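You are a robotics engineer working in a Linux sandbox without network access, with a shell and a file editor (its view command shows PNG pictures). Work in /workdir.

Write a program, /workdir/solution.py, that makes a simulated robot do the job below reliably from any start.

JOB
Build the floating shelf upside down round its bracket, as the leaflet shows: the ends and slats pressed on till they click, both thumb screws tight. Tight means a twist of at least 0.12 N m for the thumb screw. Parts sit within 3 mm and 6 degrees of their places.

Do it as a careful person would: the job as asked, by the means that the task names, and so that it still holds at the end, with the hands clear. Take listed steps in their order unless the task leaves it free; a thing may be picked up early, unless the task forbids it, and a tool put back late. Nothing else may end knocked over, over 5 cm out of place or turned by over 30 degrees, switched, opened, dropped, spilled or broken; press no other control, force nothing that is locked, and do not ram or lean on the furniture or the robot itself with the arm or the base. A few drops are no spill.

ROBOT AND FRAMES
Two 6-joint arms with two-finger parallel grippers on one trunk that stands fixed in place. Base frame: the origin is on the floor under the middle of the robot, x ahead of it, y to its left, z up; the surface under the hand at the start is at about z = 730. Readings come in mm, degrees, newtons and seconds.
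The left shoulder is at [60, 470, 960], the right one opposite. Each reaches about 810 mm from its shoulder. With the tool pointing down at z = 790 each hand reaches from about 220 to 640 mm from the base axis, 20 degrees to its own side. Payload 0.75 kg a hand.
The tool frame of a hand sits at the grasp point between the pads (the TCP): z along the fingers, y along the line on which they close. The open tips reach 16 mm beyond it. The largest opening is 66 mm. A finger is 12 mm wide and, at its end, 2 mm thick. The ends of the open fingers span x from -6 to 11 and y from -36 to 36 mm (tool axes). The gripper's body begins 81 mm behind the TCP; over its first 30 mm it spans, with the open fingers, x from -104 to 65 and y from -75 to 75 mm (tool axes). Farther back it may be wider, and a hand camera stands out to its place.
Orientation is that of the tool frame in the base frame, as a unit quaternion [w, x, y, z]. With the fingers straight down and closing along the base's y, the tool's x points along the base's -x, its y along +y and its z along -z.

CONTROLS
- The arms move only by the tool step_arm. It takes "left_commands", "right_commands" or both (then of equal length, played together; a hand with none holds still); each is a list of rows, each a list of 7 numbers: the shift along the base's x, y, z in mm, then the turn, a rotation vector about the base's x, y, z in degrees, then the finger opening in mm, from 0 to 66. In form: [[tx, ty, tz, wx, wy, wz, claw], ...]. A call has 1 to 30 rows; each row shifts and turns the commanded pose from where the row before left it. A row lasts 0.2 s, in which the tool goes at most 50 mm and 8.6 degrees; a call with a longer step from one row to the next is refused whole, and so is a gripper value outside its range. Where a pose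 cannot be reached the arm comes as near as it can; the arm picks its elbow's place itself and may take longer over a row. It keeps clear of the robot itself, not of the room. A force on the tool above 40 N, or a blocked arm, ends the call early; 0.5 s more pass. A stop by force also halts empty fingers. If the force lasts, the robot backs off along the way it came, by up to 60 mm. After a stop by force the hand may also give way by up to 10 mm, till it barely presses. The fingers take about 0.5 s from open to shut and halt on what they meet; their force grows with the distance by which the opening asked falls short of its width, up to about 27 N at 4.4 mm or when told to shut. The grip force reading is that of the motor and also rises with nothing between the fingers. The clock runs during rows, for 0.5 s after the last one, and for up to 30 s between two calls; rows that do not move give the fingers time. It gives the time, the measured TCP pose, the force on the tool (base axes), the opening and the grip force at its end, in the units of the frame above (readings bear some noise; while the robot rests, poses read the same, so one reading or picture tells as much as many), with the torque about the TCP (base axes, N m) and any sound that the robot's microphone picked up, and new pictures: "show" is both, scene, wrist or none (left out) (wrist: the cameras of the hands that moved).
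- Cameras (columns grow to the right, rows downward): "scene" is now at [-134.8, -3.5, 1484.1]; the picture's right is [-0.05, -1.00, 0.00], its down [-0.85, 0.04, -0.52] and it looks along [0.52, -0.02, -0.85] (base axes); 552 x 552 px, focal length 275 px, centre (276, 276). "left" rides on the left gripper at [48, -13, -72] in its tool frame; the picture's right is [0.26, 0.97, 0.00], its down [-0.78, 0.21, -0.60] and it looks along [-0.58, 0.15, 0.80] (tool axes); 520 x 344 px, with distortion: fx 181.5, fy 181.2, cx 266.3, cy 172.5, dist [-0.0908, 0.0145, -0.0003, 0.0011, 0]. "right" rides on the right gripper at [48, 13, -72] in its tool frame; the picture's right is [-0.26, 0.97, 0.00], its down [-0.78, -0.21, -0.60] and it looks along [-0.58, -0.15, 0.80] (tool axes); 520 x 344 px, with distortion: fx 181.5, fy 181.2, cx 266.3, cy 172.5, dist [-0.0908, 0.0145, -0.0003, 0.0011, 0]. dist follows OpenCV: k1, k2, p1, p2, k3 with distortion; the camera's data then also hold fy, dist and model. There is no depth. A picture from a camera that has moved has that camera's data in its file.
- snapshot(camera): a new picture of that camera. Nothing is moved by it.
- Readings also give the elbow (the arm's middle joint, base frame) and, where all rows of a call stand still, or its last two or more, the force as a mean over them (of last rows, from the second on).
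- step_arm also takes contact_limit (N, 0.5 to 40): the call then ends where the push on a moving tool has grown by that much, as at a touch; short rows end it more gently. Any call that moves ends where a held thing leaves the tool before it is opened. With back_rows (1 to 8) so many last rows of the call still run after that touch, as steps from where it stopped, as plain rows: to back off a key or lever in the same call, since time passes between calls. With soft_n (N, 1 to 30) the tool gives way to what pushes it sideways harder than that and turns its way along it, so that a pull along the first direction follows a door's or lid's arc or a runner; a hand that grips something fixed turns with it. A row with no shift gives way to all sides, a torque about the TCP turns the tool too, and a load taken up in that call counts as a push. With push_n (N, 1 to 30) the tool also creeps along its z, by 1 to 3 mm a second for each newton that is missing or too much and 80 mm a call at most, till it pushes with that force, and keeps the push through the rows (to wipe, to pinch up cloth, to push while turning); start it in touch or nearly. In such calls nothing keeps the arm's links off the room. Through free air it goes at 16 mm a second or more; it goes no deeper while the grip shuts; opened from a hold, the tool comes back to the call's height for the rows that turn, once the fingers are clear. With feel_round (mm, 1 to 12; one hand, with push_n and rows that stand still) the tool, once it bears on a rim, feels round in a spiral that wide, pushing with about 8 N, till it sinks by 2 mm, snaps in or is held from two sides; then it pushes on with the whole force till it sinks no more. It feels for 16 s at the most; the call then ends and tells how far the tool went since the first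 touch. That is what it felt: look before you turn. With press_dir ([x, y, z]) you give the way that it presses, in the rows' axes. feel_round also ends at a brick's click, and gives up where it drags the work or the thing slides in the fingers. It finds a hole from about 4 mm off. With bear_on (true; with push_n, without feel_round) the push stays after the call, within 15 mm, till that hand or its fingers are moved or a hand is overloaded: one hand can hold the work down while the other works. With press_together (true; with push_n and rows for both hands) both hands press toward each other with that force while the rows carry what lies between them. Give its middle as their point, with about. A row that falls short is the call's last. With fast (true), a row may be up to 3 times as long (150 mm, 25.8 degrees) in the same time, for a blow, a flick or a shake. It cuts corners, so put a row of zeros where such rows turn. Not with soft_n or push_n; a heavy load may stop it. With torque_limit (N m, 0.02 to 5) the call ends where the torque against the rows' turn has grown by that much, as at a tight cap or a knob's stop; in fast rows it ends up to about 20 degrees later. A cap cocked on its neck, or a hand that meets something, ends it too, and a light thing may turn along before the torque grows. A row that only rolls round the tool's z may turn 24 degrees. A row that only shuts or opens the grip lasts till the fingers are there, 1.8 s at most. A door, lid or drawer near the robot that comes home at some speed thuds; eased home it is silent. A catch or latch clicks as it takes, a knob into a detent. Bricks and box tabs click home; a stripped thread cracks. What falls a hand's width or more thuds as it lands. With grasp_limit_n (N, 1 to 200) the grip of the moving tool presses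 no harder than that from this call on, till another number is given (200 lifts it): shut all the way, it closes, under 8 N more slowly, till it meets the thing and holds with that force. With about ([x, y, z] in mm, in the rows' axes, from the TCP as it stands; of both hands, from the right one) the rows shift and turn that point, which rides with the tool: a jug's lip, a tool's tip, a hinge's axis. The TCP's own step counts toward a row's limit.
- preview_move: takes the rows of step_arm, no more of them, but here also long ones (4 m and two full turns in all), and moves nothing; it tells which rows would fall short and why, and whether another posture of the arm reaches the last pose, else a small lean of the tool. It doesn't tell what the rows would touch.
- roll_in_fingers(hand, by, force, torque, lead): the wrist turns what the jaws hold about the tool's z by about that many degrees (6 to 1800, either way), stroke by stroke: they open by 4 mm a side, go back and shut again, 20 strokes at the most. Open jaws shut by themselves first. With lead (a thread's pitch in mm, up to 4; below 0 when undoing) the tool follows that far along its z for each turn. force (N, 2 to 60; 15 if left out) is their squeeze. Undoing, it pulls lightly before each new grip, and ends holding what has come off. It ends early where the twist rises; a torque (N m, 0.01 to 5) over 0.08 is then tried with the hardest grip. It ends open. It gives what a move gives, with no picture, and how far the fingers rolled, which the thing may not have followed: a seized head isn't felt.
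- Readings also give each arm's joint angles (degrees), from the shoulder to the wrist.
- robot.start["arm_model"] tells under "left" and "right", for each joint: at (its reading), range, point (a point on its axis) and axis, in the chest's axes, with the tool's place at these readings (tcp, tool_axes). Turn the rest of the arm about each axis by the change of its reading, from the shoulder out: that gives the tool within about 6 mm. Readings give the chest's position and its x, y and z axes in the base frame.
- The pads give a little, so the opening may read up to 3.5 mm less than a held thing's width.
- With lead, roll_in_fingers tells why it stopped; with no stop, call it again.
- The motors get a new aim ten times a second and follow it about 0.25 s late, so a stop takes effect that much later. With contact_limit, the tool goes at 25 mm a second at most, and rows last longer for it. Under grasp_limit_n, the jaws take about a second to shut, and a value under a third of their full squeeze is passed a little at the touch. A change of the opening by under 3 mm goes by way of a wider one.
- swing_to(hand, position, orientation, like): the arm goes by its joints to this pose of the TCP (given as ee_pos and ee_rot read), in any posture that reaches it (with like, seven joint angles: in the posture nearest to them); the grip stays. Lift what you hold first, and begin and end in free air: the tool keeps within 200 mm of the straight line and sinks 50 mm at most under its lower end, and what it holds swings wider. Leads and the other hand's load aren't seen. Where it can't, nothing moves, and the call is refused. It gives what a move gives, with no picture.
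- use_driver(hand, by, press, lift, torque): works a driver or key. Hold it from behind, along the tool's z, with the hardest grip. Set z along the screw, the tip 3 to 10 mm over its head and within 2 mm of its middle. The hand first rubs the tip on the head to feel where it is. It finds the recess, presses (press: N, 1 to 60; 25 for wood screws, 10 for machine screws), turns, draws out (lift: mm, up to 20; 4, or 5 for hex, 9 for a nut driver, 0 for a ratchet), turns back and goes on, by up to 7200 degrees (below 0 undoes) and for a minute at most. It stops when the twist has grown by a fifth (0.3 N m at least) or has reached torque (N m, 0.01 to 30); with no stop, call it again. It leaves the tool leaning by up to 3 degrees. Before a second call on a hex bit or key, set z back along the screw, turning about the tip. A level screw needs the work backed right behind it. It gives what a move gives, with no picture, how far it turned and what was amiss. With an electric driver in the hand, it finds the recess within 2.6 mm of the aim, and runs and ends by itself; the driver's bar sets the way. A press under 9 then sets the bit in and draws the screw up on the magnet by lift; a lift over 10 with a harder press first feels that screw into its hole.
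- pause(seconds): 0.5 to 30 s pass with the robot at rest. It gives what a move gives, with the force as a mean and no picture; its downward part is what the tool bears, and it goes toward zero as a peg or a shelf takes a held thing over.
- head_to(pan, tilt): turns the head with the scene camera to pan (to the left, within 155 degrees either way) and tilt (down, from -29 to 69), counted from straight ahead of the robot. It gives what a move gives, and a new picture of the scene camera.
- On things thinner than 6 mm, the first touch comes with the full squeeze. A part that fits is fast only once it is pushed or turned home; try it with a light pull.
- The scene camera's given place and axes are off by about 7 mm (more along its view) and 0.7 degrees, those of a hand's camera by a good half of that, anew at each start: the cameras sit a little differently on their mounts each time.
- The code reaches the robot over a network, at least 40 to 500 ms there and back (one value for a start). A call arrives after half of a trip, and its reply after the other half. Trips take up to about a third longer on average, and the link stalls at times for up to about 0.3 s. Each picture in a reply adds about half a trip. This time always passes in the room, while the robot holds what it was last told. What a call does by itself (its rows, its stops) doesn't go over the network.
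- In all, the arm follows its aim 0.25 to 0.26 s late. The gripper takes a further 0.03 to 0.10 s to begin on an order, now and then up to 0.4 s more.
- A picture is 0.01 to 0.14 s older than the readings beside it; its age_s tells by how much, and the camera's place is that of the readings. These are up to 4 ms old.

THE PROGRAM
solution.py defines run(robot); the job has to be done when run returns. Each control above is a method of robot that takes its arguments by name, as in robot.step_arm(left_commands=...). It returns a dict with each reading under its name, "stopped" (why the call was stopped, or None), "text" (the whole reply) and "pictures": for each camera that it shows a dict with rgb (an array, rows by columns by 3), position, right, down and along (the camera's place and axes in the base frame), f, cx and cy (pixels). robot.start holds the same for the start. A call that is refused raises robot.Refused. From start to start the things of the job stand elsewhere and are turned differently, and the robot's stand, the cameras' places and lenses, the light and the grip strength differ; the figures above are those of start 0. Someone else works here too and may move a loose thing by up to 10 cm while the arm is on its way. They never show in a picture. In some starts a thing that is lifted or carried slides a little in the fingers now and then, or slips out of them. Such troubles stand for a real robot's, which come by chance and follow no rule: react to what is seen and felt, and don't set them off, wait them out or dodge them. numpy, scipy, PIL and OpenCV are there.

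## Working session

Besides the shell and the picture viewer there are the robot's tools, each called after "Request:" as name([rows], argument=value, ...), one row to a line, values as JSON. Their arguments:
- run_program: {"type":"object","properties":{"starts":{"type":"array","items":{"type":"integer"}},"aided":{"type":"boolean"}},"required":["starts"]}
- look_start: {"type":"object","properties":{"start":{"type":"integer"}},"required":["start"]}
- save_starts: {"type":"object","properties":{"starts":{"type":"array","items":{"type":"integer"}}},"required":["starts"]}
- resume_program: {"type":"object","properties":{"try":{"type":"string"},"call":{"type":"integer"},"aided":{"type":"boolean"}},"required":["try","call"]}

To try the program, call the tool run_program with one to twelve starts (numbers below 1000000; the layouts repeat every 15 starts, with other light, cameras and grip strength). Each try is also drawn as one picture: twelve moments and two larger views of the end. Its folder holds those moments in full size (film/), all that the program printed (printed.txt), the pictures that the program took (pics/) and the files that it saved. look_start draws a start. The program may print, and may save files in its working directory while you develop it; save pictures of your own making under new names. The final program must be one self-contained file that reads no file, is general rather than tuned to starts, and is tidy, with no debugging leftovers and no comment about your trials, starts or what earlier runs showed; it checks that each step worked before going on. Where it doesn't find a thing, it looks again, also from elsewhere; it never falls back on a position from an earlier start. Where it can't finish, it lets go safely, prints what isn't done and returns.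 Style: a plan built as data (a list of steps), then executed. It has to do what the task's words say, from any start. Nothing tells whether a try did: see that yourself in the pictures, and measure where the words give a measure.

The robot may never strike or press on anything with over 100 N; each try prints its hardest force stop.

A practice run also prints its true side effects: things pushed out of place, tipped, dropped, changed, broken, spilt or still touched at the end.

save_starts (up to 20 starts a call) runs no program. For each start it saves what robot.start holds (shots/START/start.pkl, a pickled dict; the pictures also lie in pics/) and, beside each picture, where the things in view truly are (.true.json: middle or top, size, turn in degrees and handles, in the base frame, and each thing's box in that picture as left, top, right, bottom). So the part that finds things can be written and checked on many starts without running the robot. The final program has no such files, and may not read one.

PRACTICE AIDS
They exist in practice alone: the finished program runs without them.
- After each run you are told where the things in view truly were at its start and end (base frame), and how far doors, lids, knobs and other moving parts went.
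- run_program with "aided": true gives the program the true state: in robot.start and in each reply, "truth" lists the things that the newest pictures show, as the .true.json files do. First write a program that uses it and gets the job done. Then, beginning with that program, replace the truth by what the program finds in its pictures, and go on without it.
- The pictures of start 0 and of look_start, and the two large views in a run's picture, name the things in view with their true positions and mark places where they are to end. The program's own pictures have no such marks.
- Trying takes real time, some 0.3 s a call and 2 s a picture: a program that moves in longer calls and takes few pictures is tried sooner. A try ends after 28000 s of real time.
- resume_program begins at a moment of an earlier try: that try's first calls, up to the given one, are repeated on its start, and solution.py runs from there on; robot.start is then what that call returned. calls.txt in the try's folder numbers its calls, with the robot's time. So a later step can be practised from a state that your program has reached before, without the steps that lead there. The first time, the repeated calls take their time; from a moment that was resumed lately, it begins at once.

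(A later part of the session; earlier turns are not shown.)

View /workdir/pics/a.png

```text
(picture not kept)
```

```bash
cd /workdir; cat src/g_scene.py src/j_handling.py
```

```text
# ---------------------------------------------------------------- what is known about the bench

MOUNT_SPREAD = (2, 2, 7, 0.4, 0.4, 0.4)
PINCH = shift(3.5, 0, 10)


class Part:
    """A part that lies on the bench (on nothing), is held (on an arm) or rides on the panel.

    While it is held it has a grasp, and a refuge where it can be left. Once it is seen to sit in its
    place it has a seat, and once it has clicked, is lined up or is tight it is fast. A misfit has to
    be set in anew. It is stuck once no hand could take it.
    """

    grow = -0.1

    def __init__(self, name, shape, place=np.eye(4)):
        self.name, self.shape, self.link, self.on = name, shape, Link(place), None
        self.grasp, self.refuge, self.misfit, self.stuck = None, None, False, False
        self.found, self.seat, self.fast, self.turned, self.absences = False, None, False, False, 0

    @property
    def chain(self):
        return (self.link,) if self.on is None else (self.on.link, self.link)

    @property
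    def pose(self):
        return end_of(self.chain)

    @property
    def middle(self):
        return carry(self.pose, (self.shape.low + self.shape.high) / 2)

    @property
    def length(self):
        return self.pose[:3, np.argmax(self.shape.high - self.shape.low)]

    @property
    def seen_before(self):
        return self.pose[:3, 3].any()

    def put(self, place, on=None):
        self.on, self.found, self.absences = on, True, 0
        self.link.value = place if on is None else inverse(on.link.value) @ place

    def lose(self):
        """Keeps the pose only as the place from which to search."""
        self.put(self.pose)
        self.found, self.seat, self.fast = False, None, False

    def level_spread(self, side, angle, height=0.0, lean=0.0):
        """A spread in the plane of the bench."""
        return seen_from(inverse(self.pose) @ shift(*self.middle), (side, side, height, lean, lean, angle))

    def loose_spread(self, size):
        """A spread for a part that is not held. Unless it rests on a face, it may lean and rise too."""
        leans = all(norm(self.pose[2, :3] - face[2, :3]) > 1e-4 for face, _ in RESTS[self.shape])
        return self.level_spread(size, size, 0.4 * size * leans, 0.4 * size * leans)

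    def held_spread(self, size):
        """A spread between the fingers, where a part slides and swings more than it twists."""
        spread = np.array([size, 0.2, size, 0.4 + self.grasp.droop * size, 1.5 * size, 0.4])
        return seen_from(inverse(self.link.value) @ PINCH, spread)

    def square_to_pads(self, share=1.0):
        """Takes a held part to lie flat and in the middle between the pads."""
        now, meant = inverse(self.link.value) @ PINCH, self.grasp.pose @ PINCH
        closing = meant[:3, 1]
        swing = np.degrees(np.cross(now[:3, 1], closing)) * (0 if self.grasp.droop else share)
        place = now[:3, 3] + closing * (closing @ (meant - now)[:3, 3]) * share
        self.link.value = PINCH @ inverse(pose(rotation_of(swing) @ now[:3, :3], place))


def clearance(body, points):
    """How far each of some points lies outside a body."""
    return body.shape.clearance(carry(inverse(body.pose), points))


def fingers_of(arm):
    return [Body(FINGER, [arm.link, Link(finger_pose(side, arm.width))], 1.0) for side in (-1, 1)]


class Bench:
    """The arms, the board with its block for the screws, and the parts."""

    def __init__(self, robot):
        self.robot, self.random, self.surveys = robot, np.random.default_rng(0), 0
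        self.left, self.right = self.arms = [Arm(robot, hand) for hand in SIDES]
        self.left.other, self.right.other = self.right, self.left
        self.forget()

    def forget(self):
        self.kit = [Part(name, shape) for name, shape, count in KIT for _ in range(count)]
        self.board, self.block, self.target = Part("board", BOARD), Part("block", BLOCK), None
        [self.panel], [self.bracket], [self.drilled] = map(self.missing, ("panel", "bracket", "drilled slat"))
        self.leg, self.failed_legs, self.searches, self.tries, self.knocked = None, [], 0, collections.Counter(), False

    @property
    def trunk(self):
        """The pose of the robot's own stand, as the arms' errors put it."""
        left, right = (arm.errors[6:9] for arm in self.arms)
        return shift(*(left + right) / 2) @ turn(Z, np.degrees((right - left)[0] / 940))

    @property
    def parts(self):
        return [part for part in self.kit if part.found and (self.panel.found or part.on is not self.panel)]

    @property
    def bodies(self):
        return [body for body in (self.board, self.block, *self.parts) if body.found and self.board.found]

    @property
    def clicks(self):
        """How many parts were heard to click on, less those that were heard to pop off."""
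        return self.left.clicks + self.right.clicks

    @property
    def seated(self):
        return [part for part in self.kit if part.seat is not None]

    @property
    def clicked(self):
        return [part for part in self.kit if part.fast and part.shape in (END, *SLATS)]

    def with_riders(self, part):
        return [body for body in self.bodies if part.link in body.chain]

    def missing(self, name=None):
        return [part for part in self.kit if not part.found and name in (None, part.name)]

    def loose(self, name=None):
        """The parts that are still to be taken."""
        return [part for part in self.parts if part is not self.panel and part.seat is None
                and not isinstance(part.on, Arm) and name in (None, part.name)]

    def unsteady(self):
        """The loose parts, and the ribs as long as no spar holds them."""
        seated = [part for part in self.parts if part.seat is not None]
        return self.loose() + seated * all(part.shape is RIB for part in seated)

    def part_in(self, seat):
        return next((part for part in self.kit if part.seat is seat), None)

    def view(self, arm):
        picture = self.robot.snapshot(camera=arm.hand)["pictures"][arm.hand]
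        fingers = fingers_of(arm) + (fingers_of(arm.other) if arm.other.held else [])
        return View(picture, [arm.link, arm.mount], self.bodies, fingers)

    def calibrate_camera(self, arm):
        """Finds where the camera sits on the hand, from the edges of the fingers."""
        views = []
        for opening in (10, 30, FULL_OPENING):
            arm.grip(opening)
            views.append(self.view(arm))
            views[-1].bodies = views[-1].fingers
        Fit(views, None, {arm.mount: MOUNT_SPREAD}).seek().refine((2.0, 1.3, 0.8))

    def look(self, arm, sought=None, view=None):
        """Corrects the arm and the parts by a new picture. Sought parts (part: spread) may be far off."""
        view, sought = view or self.view(arm), sought or {}
        spreads = {arm.link: arm.spread()}
        spreads.update({body.link: body.level_spread(0.5, 0.4) for body in self.bodies[1:] if body.on is None})
        spreads.update({part.link: spread for part, spread in sought.items()})
        if arm.held:
            self.check_hold(view, arm.held)
        fit = Fit([view], [body for body in self.bodies if body is not arm.held], spreads)
        if norm(spreads[arm.link][3:]).max() > 0.4:
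            fit.seek([arm.link], [body for body in fit.bodies if body not in sought])
        for part in sought:
            fit.seek([part.link], self.with_riders(part))
        arm.learn(fit.refine().doubt(arm.link))
        self.count_absences(view)
        return view

    def count_absences(self, view):
        """Counts for each unsteady part the pictures in a row that should show it well and do not."""
        for part in self.unsteady():
            if norm(part.middle - view.pose[:3, 3]) < 300:
                share, count = agreement([view], part)
                if count > 0.15 * len(part.shape.points):
                    part.absences = 0 if share > 0.42 else part.absences + (share < 0.3)

    @staticmethod
    def check_hold(view, part):
        """Follows a part in the fingers, and takes it to have slid only if that fits clearly better."""
        part.square_to_pads(0.5)
        before = part.link.value
        Fit([view], [part], {part.link: part.held_spread(0.25)}).refine()
        for size, doubtful in ((2.5, 1.0), (5.0, 0.55)):
            kept, (score, count) = part.link.value, agreement([view], part)
            if score < doubtful:
                part.link.value = before
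                Fit([view], [part], {part.link: part.held_spread(size)}).seek()
                Fit([view], [part], {part.link: part.held_spread(0.4)}).refine()
                if agreement([view], part)[0] < score + max(0.02 * size, 5 / (count + 1)):
                    part.link.value = kept

    def refit(self, views, part, spread, gain=0.06):
        """Seeks a part farther off, and moves it only if that fits better by some gain. Tells whether it did."""
        bodies, kept = self.with_riders(part), part.link.value
        score = agreement(views, *bodies)[0]
        Fit(views, bodies, {part.link: spread}).seek().refine()
        if agreement(views, *bodies)[0] < score + gain:
            part.link.value = kept
        return part.link.value is not kept

    def check(self, arm, part, size=1.3):
        """Looks at a part, which may have been pushed."""
        view, bodies = self.look(arm, {part: part.loose_spread(size)}), self.with_riders(part)
        if self.refit([view], part, part.level_spread(9, 3)):
            view = self.look(arm, {part: part.loose_spread(1.3)})
        share, count = agreement([view], part)
        if max(share, agreement([view], *bodies)[0]) < 0.36 and count > 0.1 * len(part.shape.points):
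            part.lose()
            raise Trouble(f"the {part.name} is not where it was")
        return view
# ---------------------------------------------------------------- taking, carrying and leaving parts

EASY_LEG, DETOUR_COST, BRINK = 7.0, 1.5, 340.0


def outward(arm, place):
    """The level direction from an arm's shoulder to a pose. Joints have the least play that way."""
    return unit((place[:3, 3] - shoulder(arm.hand)) * (1, 1, 0))


def load(arm, force, point):
    """The force and torque at the tool that make a force at some point."""
    return np.r_[force, np.cross(point - arm.pose[:3, 3], force)]


def tool_for(arm, place):
    return place @ inverse(arm.held.link.value)


def holds(arm, width):
    return abs(arm.width + 1.2 - width) < min(2.5, width / 2)


def take_hold(arm, part, grasp, refuge):
    part.put(part.pose, arm)
    arm.held, part.grasp, part.refuge, part.misfit, part.stuck = part, grasp, refuge, False, False
    part.square_to_pads()


def pick(bench, arm, part, grasp):
    """Shuts the fingers on a part, after a look from the side and two on the way down.

    A shift along its length shows only from the side, so a part that has moved is seen from there again.
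    """
    park(bench, arm.other)
    for _ in range(3):
        look_from(bench, arm, part.middle, not_along(part.length))
        bench.check(arm, part, 3)
        seen, away = carry(part.pose, part.shape.corners), Z - 0.2 * outward(arm, part.pose)
        travel(bench, arm, moved(part.pose @ grasp.pose, 65 * away), 12)
        bench.check(arm, part, 0.7)
        if norm(carry(part.pose, part.shape.corners) - seen).max() < 4:
            break
    tightness = Stop(bench, part, part.pose).extra(None, GRASPS[part.shape].index(grasp))
    if tightness == np.inf:
        raise Trouble(f"there is no room for the fingers round the {part.name}")
    bench.knocked |= tightness >= BRUSHING
    arm.opening = opening_for(bench, part.pose @ grasp.pose, grasp.width, part, part)[0]
    arm.glide(moved(part.pose @ grasp.pose, 30 * Z + 2 * away), rest=1)
    bench.check(arm, part, 0.5)
    target = part.pose @ grasp.pose
    for height in (18, 6, 0):
        arm.glide(moved(target, height * Z), 5)
    arm.go(target, grasp.within, 4, tries=6)
    say('at', part.name, gap(target, arm.pose))
    arm.grip(0)
    say('width', arm.width)
    if not holds(arm, grasp.width):
        let_go(bench, arm)
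        if part in bench.loose():
            part.lose()
        raise Trouble(f"the fingers missed the {part.name}")
    in_bush = part.shape is SCREW and part.on is bench.panel
    take_hold(arm, part, grasp, part.pose)
    if in_bush:
        back_out(arm)


def back_out(arm):
    """Turns the held screw back while it is raised a little, for the thread of its bush may have caught it."""
    screw = arm.held
    tools = [tool_for(arm, screw.pose @ shift(z=angle / 15) @ turn(Z, angle)) for angle in range(3, 37, 3)]
    if tools := list(itertools.takewhile(lambda tool: strain(arm, tool) < np.inf, tools)):
        arm.through(tools, rest=1)
    say('back out', len(tools), tru(arm, 'screw', 'panel'))


def let_go(bench, arm, on=None):
    """Opens the fingers no wider than they need, draws them off, and only then opens them wide."""
    part, arm.held = arm.held, None
    if part is bench.panel:
        part.put(shift(*part.pose[:2, 3], BOARD_Z) @ turn(Z, heading(part.pose)))
    elif part:
        part.put(part.pose, on)
    arm.grip(opening_for(bench, arm.pose, arm.width + 1.2, part, part)[0] if part else arm.width + 10)
    arm.glide(moved(arm.pose, 45 * Z), 6)
    arm.grip(FULL_OPENING)


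def draw_in(bench, arm):
    """Takes the held part away from the table's edge, as low as there is room."""
    points = np.r_[carry(arm.pose, hand_points(arm.width)), carry(arm.held.pose, arm.held.shape.points)]
    for height, angle in itertools.product((10, 20, 30, 40), fan(20, 40, 55)):
        way = rotation_of(angle * Z) @ bench.board.pose[:3, 1] * -80
        steps = height * Z + np.outer(np.linspace(0, 1, 11), way)
        tools = np.array([moved(arm.pose, step) for step in steps])
        if strain(arm, tools).max() < np.inf and min(room(bench, points + step) for step in steps[1:]) > 4:
            rises = np.linspace(0, height, 2 + height // 10)[1:-1]
            arm.through([*(moved(arm.pose, rise * Z) for rise in rises), *tools])
            return


def lift(bench, arm):
    """Raises the held part and looks at it. A screw that fell near the table's edge would roll off."""
    top = arm.pose[2, 3] + 60
    if arm.held.shape is SCREW and carry(inverse(bench.board.pose), arm.held.middle)[1] > BRINK:
        draw_in(bench, arm)
    arm.glide(moved(arm.pose, (top - arm.pose[2, 3]) * Z), 8, rest=1)
    return bench.look(arm)


def check_grip(part, view):
    """Gives up a hold in which a part has swung or slid far. Setting it down brings it back."""
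    share, count = agreement([view], part)
    if share < 0.35 and count > 80:
        part.link.value = inverse(part.grasp.pose)
        raise Trouble(f"the {part.name} has shifted in the fingers")


def hand_over(bench, taker, grasp, place, refuge):
    """Has the other hand hold its part at a pose in the air, and takes it from there."""
    giver, part = taker.other, taker.other.held
    travel(bench, giver, tool_for(giver, place), 8)
    bench.look(giver)
    taker.opening = FULL_OPENING
    travel(bench, taker, part.pose @ grasp.pose @ shift(z=-STAND_OFF), 12)
    for back, size in ((70, 4), (35, 2), (18, 1.2)):
        taker.glide(part.pose @ grasp.pose @ shift(z=-back), 8, rest=1)
        view = bench.look(taker, {part: seen_from(grasp.pose @ PINCH, np.repeat([size, 0.6 * size], 3))})
        taker.opening = min(grasp.width + 16, FULL_OPENING) if back < 70 else FULL_OPENING
    if agreement([view], part)[0] < 0.4:
        raise Trouble(f"the {part.name} is not seen well in the {giver.hand} hand")
    target = part.pose @ grasp.pose
    taker.glide(target, 4)
    taker.go(target, 2, 4)
    say('at', part.name, gap(target, taker.pose))
    taker.grip(0)
    if not holds(taker, grasp.width):
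        raise Trouble(f"the {taker.hand} hand missed the {part.name}")
    giver.held = None
    take_hold(taker, part, grasp, refuge)
    giver.grip(opening_for(bench, giver.pose, giver.width + 1.2, part, part)[0])
    giver.glide(giver.pose @ shift(z=-STAND_OFF), 8)
    park(bench, giver)
    bench.look(taker)


def set_out(bench, leg):
    """Gets a part off the bench and into the hand of a leg."""
    part, arm, grasp, bench.leg = leg.start.part, leg.arm, leg.grasp, leg
    say('LEG', part.name, leg.cost, arm.hand, type(leg.start).__name__, gap(np.eye(4), grasp.pose).round(), leg.goal.place[:3, 3], heading(leg.goal.place))
    if isinstance(leg.start, Passing):
        _, given, place = leg.start.ways[bench.arms.index(arm), GRASPS[part.shape].index(grasp)]
        pick(bench, arm.other, part, given)
        check_grip(part, lift(bench, arm.other))
        hand_over(bench, arm, grasp, place, leg.goal.place)
    else:
        pick(bench, arm, part, grasp)
        check_grip(part, lift(bench, arm))
    if bench.knocked:
        confirm_panel(bench, arm.other)
        park(bench, arm.other)


def put_down(bench, arm, place):
    """Sets the held part down lightly, and looks where it has come to lie."""
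    part, away = arm.held, Z - 0.15 * outward(arm, place)
    if part.shape is SCREW and (hole := hole_near(bench, place[:3, 3])):
        stand_screw(bench, arm, hole, place)
        return
    travel(bench, arm, tool_for(arm, moved(place, 50 * away)), 12)
    for height in (25, 10, 3):
        bench.look(arm)
        arm.glide(tool_for(arm, moved(place, height * away)), 5)
    for _ in range(3):
        height = part.pose[2, 3] - place[2, 3]
        arm.through([tool_for(arm, moved(place, height * Z))] * 2, push=load(arm, -2 * Z, part.middle))
        if part.pose[2, 3] - place[2, 3] > height - 0.8:
            break
    aside = (part.pose - place)[:3, 3] * (1, 1, 0)
    let_go(bench, arm)
    part.put(moved(place, aside))
    bench.check(arm, part, 1.8)


def starts_of(bench, part):
    """The ways to get hold of a part: as it lies, or else by way of the other hand."""
    start = Stop(bench, part, part.pose)
    yield start
    yield Passing(start)


def in_zone(part, zone):
    return any(clearance(body, carry(part.pose, part.shape.points)).min() < 0 for body in zone)


def way_out(bench, part, zone):
    """A leg that takes a part to a free spot outside a zone, which is a list of bodies."""
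    return next((leg for start in starts_of(bench, part) if (leg := best_detour(start, zone)).arm), None)


def move(bench, leg):
    set_out(bench, leg)
    put_down(bench, leg.arm, leg.goal.place)


def clear(bench, zone, parts):
    """Carries off those of some parts that lie in a zone and can be moved. Tells whether there were any."""
    count = 0
    for part in parts:
        if in_zone(part, zone) and (leg := way_out(bench, part, zone)):
            move(bench, leg)
            count += 1
    return count > 0


def make_room(bench, part):
    """Carries off the loose things that keep the hands from a part. Tells whether there were any."""
    alone, others = Stop(bench, part, part.pose), [other for other in bench.loose() if other is not part]
    alone.apart = alone.apart + others
    for _, grasp in sorted(ranked(alone, 0) + ranked(alone, 1), key=lambda choice: choice[0])[:10]:
        if clear(bench, [Body(HAND_ZONE, [Link(part.pose @ grasp.pose)])], others):
            return True
    return False


def pushes(bench, part):
    """Ways to push a part with shut fingers: a cost, the arm, the tool's first pose and the stroke."""
    points, hand = carry(part.pose, part.shape.points), hand_points(0)
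    floor, steps = points[:, 2].min(), np.arange(0, 200, 2)[:, None]
    points = points[points[:, 2] > floor + 3]
    leans = np.array([turn(Z, roll) @ turn(Y, ahead) @ turn(X, aside) @ DOWN @ FINGER_TIPS
                      for roll, ahead, aside in itertools.product(range(0, 360, 30), fan(20, 35), fan(25))])
    for way, height in itertools.product(ring(0, 0, 0, 1, 12), (4, 9, 15)):
        spots = np.r_[part.middle[:2], floor + height] - steps * way
        near = clearance(part, spots)
        rooms = [room(bench, points + reach * way + 9 * Z * (reach == 35), part) for reach in (10, 20, 30, 35)]
        if near.min() < 0 and min(rooms) > -3:
            tools = shift(*spots[np.flatnonzero(near < 12).max()]) @ leans
            remoteness = norm(carry(inverse(bench.board.pose), part.middle + 35 * way) * (2, 1, 0)) / 12
            for arm in bench.arms:
                costs = strain(arm, tools) + strain(arm, shift(*45 * way) @ tools)
                for k in bench.random.permutation(np.flatnonzero(np.isfinite(costs)))[:14]:
                    skin = carry(tools[k], hand)
                    if (free := room(bench, skin)) > 0.5 and off_trunk(bench, tools[k]) > 0.3:
                        free = min(free, *(room(bench, skin + reach * way, part) for reach in (15, 30, 45)))
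                        if free > 0.5:
                            cost = costs[k] / 2 + 6 / free + remoteness + height / 4 - min(rooms[-1], 12) / 2
                            yield cost + bench.random.uniform(0, 3), arm, tools[k], 45 * way


def nudge(bench, part):
    """Pushes a part that no hand can take toward free room, so that it comes to lie otherwise."""
    if push := min(pushes(bench, part), key=lambda push: push[0], default=None):
        _, arm, tool, stroke = push
        say('NUDGE', part.name, _, arm.hand, tool[:3, 3], stroke, tru(arm, part.name[:4]))
        park(bench, arm.other)
        travel(bench, arm, moved(tool, 60 * Z), 8)
        bench.look(arm)
        arm.grip(0)
        for step, stride in ((15 * Z, 6), (0 * Z, 3), (stroke, 3), (0.8 * stroke + 60 * Z, 6)):
            arm.glide(moved(tool, step), stride)
        arm.grip(FULL_OPENING)


def best_route(bench, parts, goals):
    """The first leg of the best way to one of some stops: straight, by a free spot, or from hand to hand."""
    for starts in zip(*[starts_of(bench, part) for part in parts]):
        leg = Leg(np.inf)
        if isinstance(starts[0], Stop) or parts[0].shape is SCREW:
            for start, goal in itertools.product(starts, goals):
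                leg = cheapest([leg, best_leg(start, goal, leg.cost)])
        if leg.cost > EASY_LEG:
            detour = cheapest(best_detour(start, [], goals) for start in starts)
            leg = cheapest([leg, detour._replace(cost=detour.cost + DETOUR_COST)])
        if leg.arm:
            return leg
    return Leg(np.inf)


def fetch(bench, name, seat, lift_by=0.0):
    """Gets a loose part into a hand that reaches its seat. Gives the arm, and the seat turned to suit."""
    for _ in range(5):
        parts = bench.loose(name)
        seats, zone = alike(parts[0].shape, seat), [Body(parts[0].shape.surround(8), [bench.panel.link, Link(seat)])]
        clear(bench, zone, [part for part in bench.loose() if part.name != name])
        first = [part for part in parts if in_zone(part, zone)] or [part for part in parts if tilt(part.pose) > 60]
        for group in (first[:1], parts):
            goals = [Stop(bench, (group or parts)[0], bench.panel.pose @ each, True, lift_by) for each in seats]
            if (leg := best_route(bench, group, goals)).arm:
                break
        else:
            if any(make_room(bench, part) for part in parts):
                continue
            if parts[0].stuck:
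                nudge(bench, parts[0])
            for part in parts:
                part.lose()
                part.stuck = True
            raise Trouble(f"no hand can bring the {name} to its place")
        set_out(bench, leg)
        if leg.goal in goals:
            return leg.arm, seats[goals.index(leg.goal)]
        put_down(bench, leg.arm, leg.goal.place)
    raise Trouble(f"the {name} did not get to its place")


def drag(bench, target):
    """Slides the panel over the board toward a pose."""
    panel = bench.panel
    leg = best_leg(Stop(bench, panel, panel.pose), Stop(bench, panel, target, lift=80))
    if leg.arm is None:
        raise Trouble("no hand can slide the panel")
    arm, bench.leg, bench.bracket.fast = leg.arm, leg, False
    pick(bench, arm, panel, leg.grasp)
    goal = tool_for(arm, target)
    goal[2, 3] = arm.pose[2, 3]
    arm.glide(goal, 5, rest=2)
    arm.glide(moved(goal, (goal - arm.pose)[:3, 3] * (0.7, 0.7, 0)), 2, rest=2)
    let_go(bench, arm)
    bench.check(arm, panel, 3)
```

```bash
cd /workdir; cat src/d_vision.py src/f_arm.py
```

```text
# ---------------------------------------------------------------- fitting edge models to pictures

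MARK_SPACING = 4.0
EDGE_WORTH = 24.0


class Body:
    """A shape at the end of a chain of links."""

    def __init__(self, shape, chain, grow=-0.1):
        self.shape, self.chain, self.grow = shape, tuple(chain), grow

    @property
    def pose(self):
        return end_of(self.chain)


class View:
    """A picture, the chain of links that places its camera, and the bodies that it may show."""

    def __init__(self, picture, chain, bodies, fingers=()):
        self.rgb, self.chain, self.fingers = picture["rgb"], tuple(chain), list(fingers)
        self.bodies = [*bodies, *fingers]
        self.focal = np.array([picture["f"], picture.get("fy", picture["f"])])
        self.centre = np.array([picture["cx"], picture["cy"]]) - 0.5
        self.dist = np.array(picture.get("dist", np.zeros(5)), float)
        self.size = np.array(self.rgb.shape[1::-1])
        self._slopes = None

    @property
    def pose(self):
        return end_of(self.chain)

    @property
    def slopes(self):
        """Colour gradients along x and y, and the brightness against which they count."""
        if self._slopes is None:
            image = cv2.GaussianBlur(self.rgb.astype(np.float32), (0, 0), 0.6)
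            scale = 1 / (cv2.GaussianBlur(image.mean(2), (0, 0), 3) + 40)
            self._slopes = (cv2.Scharr(image, -1, 1, 0) / 32, cv2.Scharr(image, -1, 0, 1) / 32, scale)
        return self._slopes

    def project(self, local):
        """The pixels of points given in the camera's frame."""
        depth = np.maximum(local[..., 2], 1.0)
        x, y = local[..., 0] / depth, local[..., 1] / depth
        k1, k2, p1, p2, k3 = self.dist
        r2 = np.minimum(x * x + y * y, 6)
        gain = 1 + r2 * (k1 + r2 * (k2 + r2 * k3))
        return np.stack([x * gain + 2 * p1 * x * y + p2 * (r2 + 2 * x * x),
                         y * gain + p1 * (r2 + 2 * y * y) + 2 * p2 * x * y], -1) * self.focal + self.centre

    def pixels(self, points):
        return self.project(carry(inverse(self.pose), points))

    def rays(self, pixels):
        """The directions, in the base frame, in which these pixels look."""
        matrix = np.array([[self.focal[0], 0, self.centre[0]], [0, self.focal[1], self.centre[1]], [0, 0, 1]])
        flat = cv2.undistortPoints(np.array(pixels, float).reshape(-1, 1, 2), matrix, self.dist)[:, 0]
        return unit(np.c_[flat, np.ones(len(flat))]) @ self.pose[:3, :3].T

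    def sees(self, points, own=None, border=3):
        """Whether each point is in the picture with no body in front of it."""
        camera = self.pose
        local = carry(inverse(camera), points)
        pixels = self.project(local)
        seen = (local[:, 2] > 12) & (pixels > border).all(1) & (pixels < self.size - 1 - border).all(1)
        for body in self.bodies:
            if seen.any():
                back = inverse(body.pose)
                grow = -0.1 if body is own else body.grow
                seen[seen] = ~body.shape.hides(carry(back, camera[:3, 3]), carry(back, points[seen]), grow)
        return seen

    def profiles(self, pixels, normals, reach):
        """How strongly an edge runs across each normal, at each pixel's distance along it."""
        along_x, along_y, scale = self.slopes
        offsets = np.arange(-reach, reach + 1, dtype=np.float32)
        line = (pixels[:, None] + normals[:, None] * offsets[:, None]).astype(np.float32)
        tangent = (normals[:, None, ::-1] * (-1, 1)).astype(np.float32)
        grids = [line + tangent * side for side in (-1.5, 0, 1.5)]
        gx = sum(cv2.remap(along_x, grid, None, cv2.INTER_LINEAR) for grid in grids) / 3
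        gy = sum(cv2.remap(along_y, grid, None, cv2.INTER_LINEAR) for grid in grids) / 3
        nx, ny = normals[:, None, :1], normals[:, None, 1:]
        across, along = norm(gx * nx + gy * ny), norm(gy * nx - gx * ny)
        return np.maximum(across - 0.7 * along, 0), cv2.remap(scale, line, None, cv2.INTER_LINEAR)


class Marks:
    """The points on a body's edges that a view should show, and the edges found near them."""

    def __init__(self, view, body, reach, spacing=MARK_SPACING):
        self.view, self.body = view, body
        place, camera = body.pose, view.pose
        points, steps, owners = body.shape.marks(carry(inverse(place), camera[:3, 3]))
        relative = inverse(camera) @ place
        ends = [view.project(carry(relative, points + steps * side)) for side in (-0.5, 0.5)]
        run = ends[1] - ends[0]
        keep = np.diff(np.floor(np.cumsum(np.minimum(norm(run), spacing)) / spacing + 1e-6), prepend=0) > 0
        keep[keep] = view.sees(carry(place, points[keep]), body)
        self.points, self.count, self.reach = points[keep], int(keep.sum()), reach
        if not self.count:
            return
        # The marks of one edge err together, so a long edge counts for little more than a short one.
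        self.weights = 1 / (1 + np.bincount(owners[keep])[owners[keep]] * spacing / EDGE_WORTH)
        self.pixels = view.project(carry(relative, self.points))
        self.normals = unit(run[keep][:, ::-1] * (-1, 1))
        power, scale = view.profiles(self.pixels, self.normals, reach + 1)
        before, middle, after = power[:, :-2], power[:, 1:-1], power[:, 2:]
        peak = (middle > before) & (middle >= after)
        self.offsets = np.arange(-reach, reach + 1) + peak * (after - before) / (
            2 * np.maximum(2 * middle - before - after, 1e-6))
        contrast = (middle * scale[:, 1:-1]) ** 2
        self.strength = peak * contrast / (contrast + 0.045 ** 2)

    def linearise(self, columns):
        """Each mark's shift along its normal so far, and its rate for each free link."""
        camera = self.view.pose
        world = carry(self.body.pose, self.points)
        local = carry(inverse(camera), world)
        here = self.view.project(local)
        slope = np.stack([((self.view.project(local + 0.01 * axis) - here) * self.normals).sum(1)
                          for axis in (X, Y, Z)], 1) * 100 @ camera[:3, :3].T
        rates = np.zeros((self.count, 6 * len(columns)))
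        for chain, sign in ((self.body.chain, 1), (self.view.chain, -1)):
            frame = np.eye(4)
            for link in chain:
                frame = frame @ link.value
                if link in columns:
                    pull = slope @ frame[:3, :3]
                    lever = np.radians(np.cross(carry(inverse(frame), world), pull))
                    rates[:, 6 * columns[link]:6 * columns[link] + 6] += sign * np.c_[pull, lever]
        return ((here - self.pixels) * self.normals).sum(1), rates

    def match(self, position, blur):
        """The miss to the likeliest edge for each mark, and the trust in it."""
        misses = self.offsets - position[:, None]
        weights = self.strength * np.exp(-0.5 * (misses / blur) ** 2)
        rows, best = np.arange(self.count), weights.argmax(1)
        return misses[rows, best], weights[rows, best] / (weights.sum(1) + 0.3)


def gather(views, bodies, reach, spacing=MARK_SPACING):
    found = [Marks(view, body, reach, spacing) for view in views for body in view.bodies
             if bodies is None or body in bodies]
    return [marks for marks in found if marks.count]


def agreement(views, *bodies):
    """The share of some bodies' visible edge marks that lie on edges, and their number."""
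    found = gather(views, bodies, 2)
    hits = sum((marks.strength * np.exp(-0.5 * (marks.offsets / 1.2) ** 4)).max(1) @ marks.weights for marks in found)
    return hits / (sum(marks.weights.sum() for marks in found) + 1e-9), sum(marks.count for marks in found)


def as_matrix(spread):
    """A spread is six standard deviations, or a matrix whose columns are the likely steps."""
    spread = np.array(spread, float)
    return spread if spread.ndim == 2 else np.diag(spread)[:, spread > 0]


def seen_from(frame, spread):
    """A spread that is given in the axes of a frame, in those of the frame's parent."""
    axes = frame[:3, :3]
    lever = np.radians(np.cross(frame[:3, 3], axes.T).T)
    return np.block([[axes, lever], [np.zeros((3, 3)), axes]]) @ as_matrix(spread)


class Fit:
    """Moves the links of spreads (link: its spread) to where the bodies' edges fit the views."""

    def __init__(self, views, bodies, spreads):
        self.views, self.bodies = views, bodies
        self.columns = {link: k for k, link in enumerate(spreads)}
        self.priors = {link: link.value for link in spreads}
        self.scale = block_diag(*map(as_matrix, spreads.values()))
        self.guess = np.zeros(self.scale.shape[1])
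        self.covariance = np.eye(len(self.guess))

    def adopt(self, guess):
        self.guess = guess
        for link, step in zip(self.columns, (self.scale @ guess).reshape(-1, 6)):
            link.value = self.priors[link] @ twist(step)

    def doubt(self, link):
        """The covariance that is left for a link."""
        scale = self.scale[6 * self.columns[link]:][:6]
        return scale @ self.covariance @ scale.T

    def seek(self, links=None, bodies=None, rounds=7, tries=1200):
        """A random search that narrows down from round to round, for some links by some bodies."""
        bodies = bodies or self.bodies
        found = gather(self.views, bodies, 1, 6)
        if not found:
            return self
        chosen = np.repeat([link in (links or self.columns) for link in self.columns], 6)
        chosen = np.eye(len(self.guess))[:, self.scale[chosen].any(0)]
        rates = np.concatenate([marks.linearise(self.columns)[1] for marks in found]) @ self.scale @ chosen
        reach = int(np.clip(3 * np.percentile(norm(rates), 80), 4, 45))
        peaks = np.zeros((len(rates), 4 * reach + 5), np.float32)
        row = 0
        for marks in gather(self.views, bodies, reach, 6):
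            cells = np.round(2 * (marks.offsets + reach + 1)).astype(int)
            np.add.at(peaks, (row + np.arange(marks.count)[:, None], cells), marks.strength)
            row += marks.count
        keep = np.unique(np.linspace(0, len(rates) - 1, 500).astype(int))
        rates, peaks = rates[keep].astype(np.float32), peaks[keep]
        weights = np.concatenate([marks.weights for marks in found]).astype(np.float32)
        total, weights = weights.sum(), weights[keep] / weights[keep].sum()
        starts, free = np.arange(len(peaks)) * peaks.shape[1], chosen.shape[1]
        random = np.random.default_rng(0)
        guesses = np.r_[np.zeros((1, free)), random.normal(size=(3 * tries, free)) * 1.2]
        for blur in np.geomspace(max(reach / 9, 1.2), 0.9, rounds):
            kernel = cv2.getGaussianKernel(2 * int(6 * blur) + 1, 2 * blur).astype(np.float32)
            field = cv2.filter2D(peaks, -1, kernel.T / kernel.max(), borderType=cv2.BORDER_CONSTANT)
            field = field / (1 + 0.5 * field)
            field -= 0.6 * cv2.blur(field, (int(16 * blur) | 1, 1))
            cells = (2 * (guesses.astype(np.float32) @ rates.T + reach + 1) + 0.5).astype(int)
            scores = field.ravel()[cells.clip(0, peaks.shape[1] - 1) + starts] @ weights
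            unlikely = ((guesses + self.guess @ chosen) ** 2).sum(1) / (3 * total)
            elite = guesses[np.argsort(unlikely - scores)[:tries // 20]]
            spread = np.linalg.inv(rates.T * weights @ rates / (0.6 * blur) ** 2 + 4 * np.eye(free))
            steps = random.normal(size=(tries, free)) @ np.linalg.cholesky(spread).T
            guesses = np.r_[elite, elite[(random.random(tries) ** 2 * len(elite)).astype(int)] + steps]
        self.adopt(self.guess + chosen @ elite[0])
        return self

    def refine(self, blurs=(1.3, 0.8)):
        """Least squares on the edges nearest the marks."""
        for blur in blurs:
            found = gather(self.views, self.bodies, int(2.5 * blur + 1.5))
            for _ in range(3):
                normal, pull = np.eye(len(self.guess)), -self.guess
                for marks in found:
                    position, rates = marks.linearise(self.columns)
                    rates = rates @ self.scale
                    miss, trust = marks.match(position, blur)
                    trust = 2 * trust * marks.weights / max(blur, 0.8) ** 2
                    normal += rates.T @ (rates * trust[:, None])
                    pull += rates.T @ (miss * trust)
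                self.adopt(self.guess + np.linalg.solve(normal, pull))
        self.covariance = np.linalg.inv(normal)
        return self
# ---------------------------------------------------------------- moving an arm

FULL_OPENING = 66.0
ROWS_PER_CALL = 30
PLAY = np.array([0.09, 1.1, 0.3, 0.12, 0.1, 0.06])
STIFFNESS = np.array([3000, 3900, 6000, 2700, 2700, 2000])
# How wrong the readings may be: six joint angles, the shoulder's place and tilt, and a
# passing error at the tool that is forgotten as the arm moves on.
ERROR_SPREAD = np.array([1.3, 0.2, 0.4, 2.2, 1.6, 2.2, 14, 14, 4, 0.2, 0.25, 0.4, 0.4, 0.5, 0.1, 0.1, 0.1])
PASSING = slice(11, 17)


class Trouble(Exception):
    """A step did not work as planned."""


def tool_reading(reply, hand):
    w, x, y, z = reply[hand + "_ee_rot"]
    return pose(Rotation.from_quat([x, y, z, w]).as_matrix(), reply[hand + "_ee_pos"])


def camera_reading(picture):
    return pose(squared(np.stack([picture["right"], picture["down"], picture["along"]], 1)), picture["position"])


class Arm:
    """One arm. Poses that go in and out are true ones: the readings' errors are allowed for."""

    def __init__(self, robot, hand):
        self.robot, self.hand, self.other = robot, hand, None
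        self.forget()
        self.mount = Link(inverse(tool_reading(robot.start, hand)) @ camera_reading(robot.start["pictures"][hand]))
        self.joints, self.held, self.clicks = None, None, 0
        self.reply = robot.start
        self.read(robot.start)
        self.start_afresh()
        self.command[:3, :3], self.opening = DOWN[:3, :3], FULL_OPENING

    def forget(self):
        self.errors, self.doubt = np.zeros(len(ERROR_SPREAD)), np.diag(ERROR_SPREAD ** 2)

    def true_pose(self, joints, errors=None):
        errors = self.errors if errors is None else errors
        return self.footing(errors) @ forward(self.hand, joints + errors[:6]) @ twist(errors[PASSING])

    def footing(self, errors):
        return shift(*shoulder(self.hand)) @ twist(np.r_[errors[6:11], 0]) @ shift(*-shoulder(self.hand))

    def joints_for(self, target, near=None):
        plain = inverse(self.footing(self.errors)) @ target @ inverse(twist(self.errors[PASSING]))
        return solve(self.hand, plain, near) - self.errors[:6]

    @property
    def pose(self):
        return self.link.value

    @property
    def torque(self):
        return np.array(self.reply[self.hand + "_ft_torque"])

    def read(self, reply):
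        sign = -SIDES[self.hand]
        rough = np.delete(reply[self.hand + "_joint angles"], 2) * (sign, 1, 1, sign, 1, sign)
        joints = solve(self.hand, tool_reading(reply, self.hand), rough)
        joints = rough if np.isnan(joints).any() else joints
        if self.joints is not None:
            keep = np.ones(len(ERROR_SPREAD))
            keep[PASSING] = np.exp(-norm(joints - self.joints) / 40)
            self.errors = self.errors * keep
            self.doubt = self.doubt * np.outer(keep, keep) + np.diag(ERROR_SPREAD ** 2 * (1 - keep ** 2))
        self.joints, self.link = joints, Link(self.true_pose(joints))
        self.width = reply[self.hand + "_gripper_width"]

    def call(self, control, **options):
        try:
            self.reply = getattr(self.robot, control)(**options)
        except self.robot.Refused as refusal:
            self.start_afresh()
            raise Trouble(f"a move of the {self.hand} arm was refused: {refusal}") from refusal
        self.read(self.reply)
        self.other.read(self.reply)
        heard = " ".join(re.findall(r"heard:.*", self.reply["text"]))
        self.clicks += len(re.findall(r"snap|click", heard)) - heard.count("pop")
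        return self.reply

    def error_rates(self):
        here = self.true_pose(self.joints)
        return np.array([gap(here, self.true_pose(self.joints, self.errors + step * 0.01)) * 100
                         for step in np.eye(len(self.errors))]).T

    def spread(self):
        """How far the tool may be from where it is thought to be."""
        rates = self.error_rates()
        return np.linalg.cholesky(rates @ self.doubt @ rates.T + np.diag([0.1, 0.1, 0.1, 0.04, 0.04, 0.04]) ** 2)

    def learn(self, doubt):
        """Takes in where a picture has put the tool's link, and the covariance left by that picture."""
        rates, spread = self.error_rates(), self.spread()
        before = spread @ spread.T
        gain = self.doubt @ rates.T @ np.linalg.inv(before)
        self.errors = self.errors + gain @ gap(self.true_pose(self.joints), self.pose)
        self.doubt = self.doubt - gain @ (before - doubt) @ gain.T

    def send(self, aims, rest=0, **options):
        """Commands these joint angles, one row each, then some rows of rest."""
        rows, sag = [], np.nan_to_num(solve(self.hand, self.command, self.aim) - self.aim)
        for self.aim in aims:
            here, last = forward(self.hand, self.aim + sag), self.command
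            step = np.r_[here[:3, 3] - last[:3, 3], vector_of(here @ inverse(last))]
            rolls = not step[:3].round(1).any() and norm(np.cross(step[3:], last[:3, 2])) < 0.1
            count = int(max(norm(step[:3]) / 49, norm(step[3:]) / (23 if rolls else 8.5))) + 1
            step = np.r_[(step[:3] / count).round(1), (step[3:] / count).round(2)]
            rows += [[*map(float, step), self.opening]] * count
            self.command = pose(rotation_of(step[3:] * count) @ last[:3, :3], last[:3, 3] + step[:3] * count)
        rows += [[0.0] * 6 + [float(self.opening)]] * rest
        for first in range(0, len(rows), ROWS_PER_CALL):
            reply = self.call("step_arm", **{self.hand + "_commands": rows[first:first + ROWS_PER_CALL]}, **options)
            if reply["stopped"] or "out of reach" in reply["text"]:
                self.start_afresh()
                raise Trouble(f"the {self.hand} arm was stopped: {reply['stopped'] or 'it does not reach'}")

    def start_afresh(self):
        """Takes the commanded pose to be the measured one."""
        self.aim, self.wound, self.command = self.joints, np.zeros(6), forward(self.hand, self.joints)

    def pin_command(self):
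        """In free air, makes the commanded pose exactly what it is thought to be."""
        x, y, z, w = Rotation.from_matrix(self.command[:3, :3]).as_quat()
        self.call("swing_to", hand=self.hand, position=self.command[:3, 3].tolist(), orientation=[w, x, y, z],
                  like=list(self.reply[self.hand + "_joint angles"]))

    def relax(self):
        """Eases each joint into the middle of its play, where the shaking of a roll does not move it."""
        self.send(list(np.linspace(self.aim, self.joints, 7)[1:]))

    def roll_to(self, angle, stride=20.0, **options):
        """Turns the last joint alone."""
        angles = np.linspace(self.aim[5], angle, int(abs(angle - self.aim[5]) / stride) + 2)[1:]
        self.send([np.r_[self.aim[:5], each] for each in angles], **options)

    def follow(self, path, rest=0, push=None, **options):
        """Goes through these joint angles, leading each joint by the play that its friction takes up.

        With push, a force and a torque about the tool, the joints' springs are wound up to give it.
        """
        if np.isnan(path).any():
            raise Trouble(f"the {self.hand} arm does not reach")
        aims, lean = [], ((self.aim - self.wound - self.joints) / PLAY).clip(-1, 1)
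        self.wound = np.zeros(6)
        if push is not None:
            self.wound = jacobian(self.hand, path[-1]).T @ (push * np.repeat([np.degrees(1), 1], 3)) / STIFFNESS
        start = since = self.joints
        for last, joints in zip([self.joints, *path], path):
            since = np.where((joints - last) * lean < 0, last, since)
            lean = (lean + (joints - last) / 0.15).clip(-1, 1)
            lean[1] = 1 if self.wound[1] > 0 else lean[1]
            aims.append(joints + lean * PLAY + self.wound)
        self.send(aims, rest, **options)
        if push is None:
            slid, lead = (abs(lean) == 1) & ((self.joints - since) * lean > 0.12), self.aim - self.joints
            trust = min(0.3 + abs(self.joints - start).max() / 10, 1)
            self.aim = self.aim + trust * (np.where(slid, lean * PLAY, lead.clip(-PLAY, PLAY)) - lead)

    def through(self, tools, **options):
        """Goes through some poses, one row for each."""
        path = [self.joints]
        for tool in tools:
            path.append(self.joints_for(tool, path[-1]))
        self.follow(path[1:], **options)

    def glide(self, target, stride=8.0, **options):
        """Goes straight to a pose, by about a stride's length in each row."""
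        step = gap(self.pose, target)
        count = int(max(norm(step[:3]) / stride, norm(step[3:]) / (stride / 2))) + 1
        self.through([between(self.pose, target, (k + 1) / count) for k in range(count)], **options)

    def miss(self, target, lever=50.0):
        """How far points that lie a lever's length from the tool are from where they should be."""
        step = gap(self.pose, target)
        return np.hypot(norm(step[:3]), lever * np.radians(norm(step[3:])))

    def go(self, target, within=2.5, stride=8.0, lever=50.0, tries=4):
        """Goes straight to a pose and corrects till it is near enough. Tells whether it got there."""
        for _ in range(tries):
            if self.miss(target, lever) < within:
                break
            self.glide(target, stride, rest=int(self.miss(target) > 12))
        return self.miss(target, lever) < within

    def grip(self, opening, **options):
        self.opening = float(np.clip(opening, 0, FULL_OPENING))
        self.send([], rest=2, **options)
```

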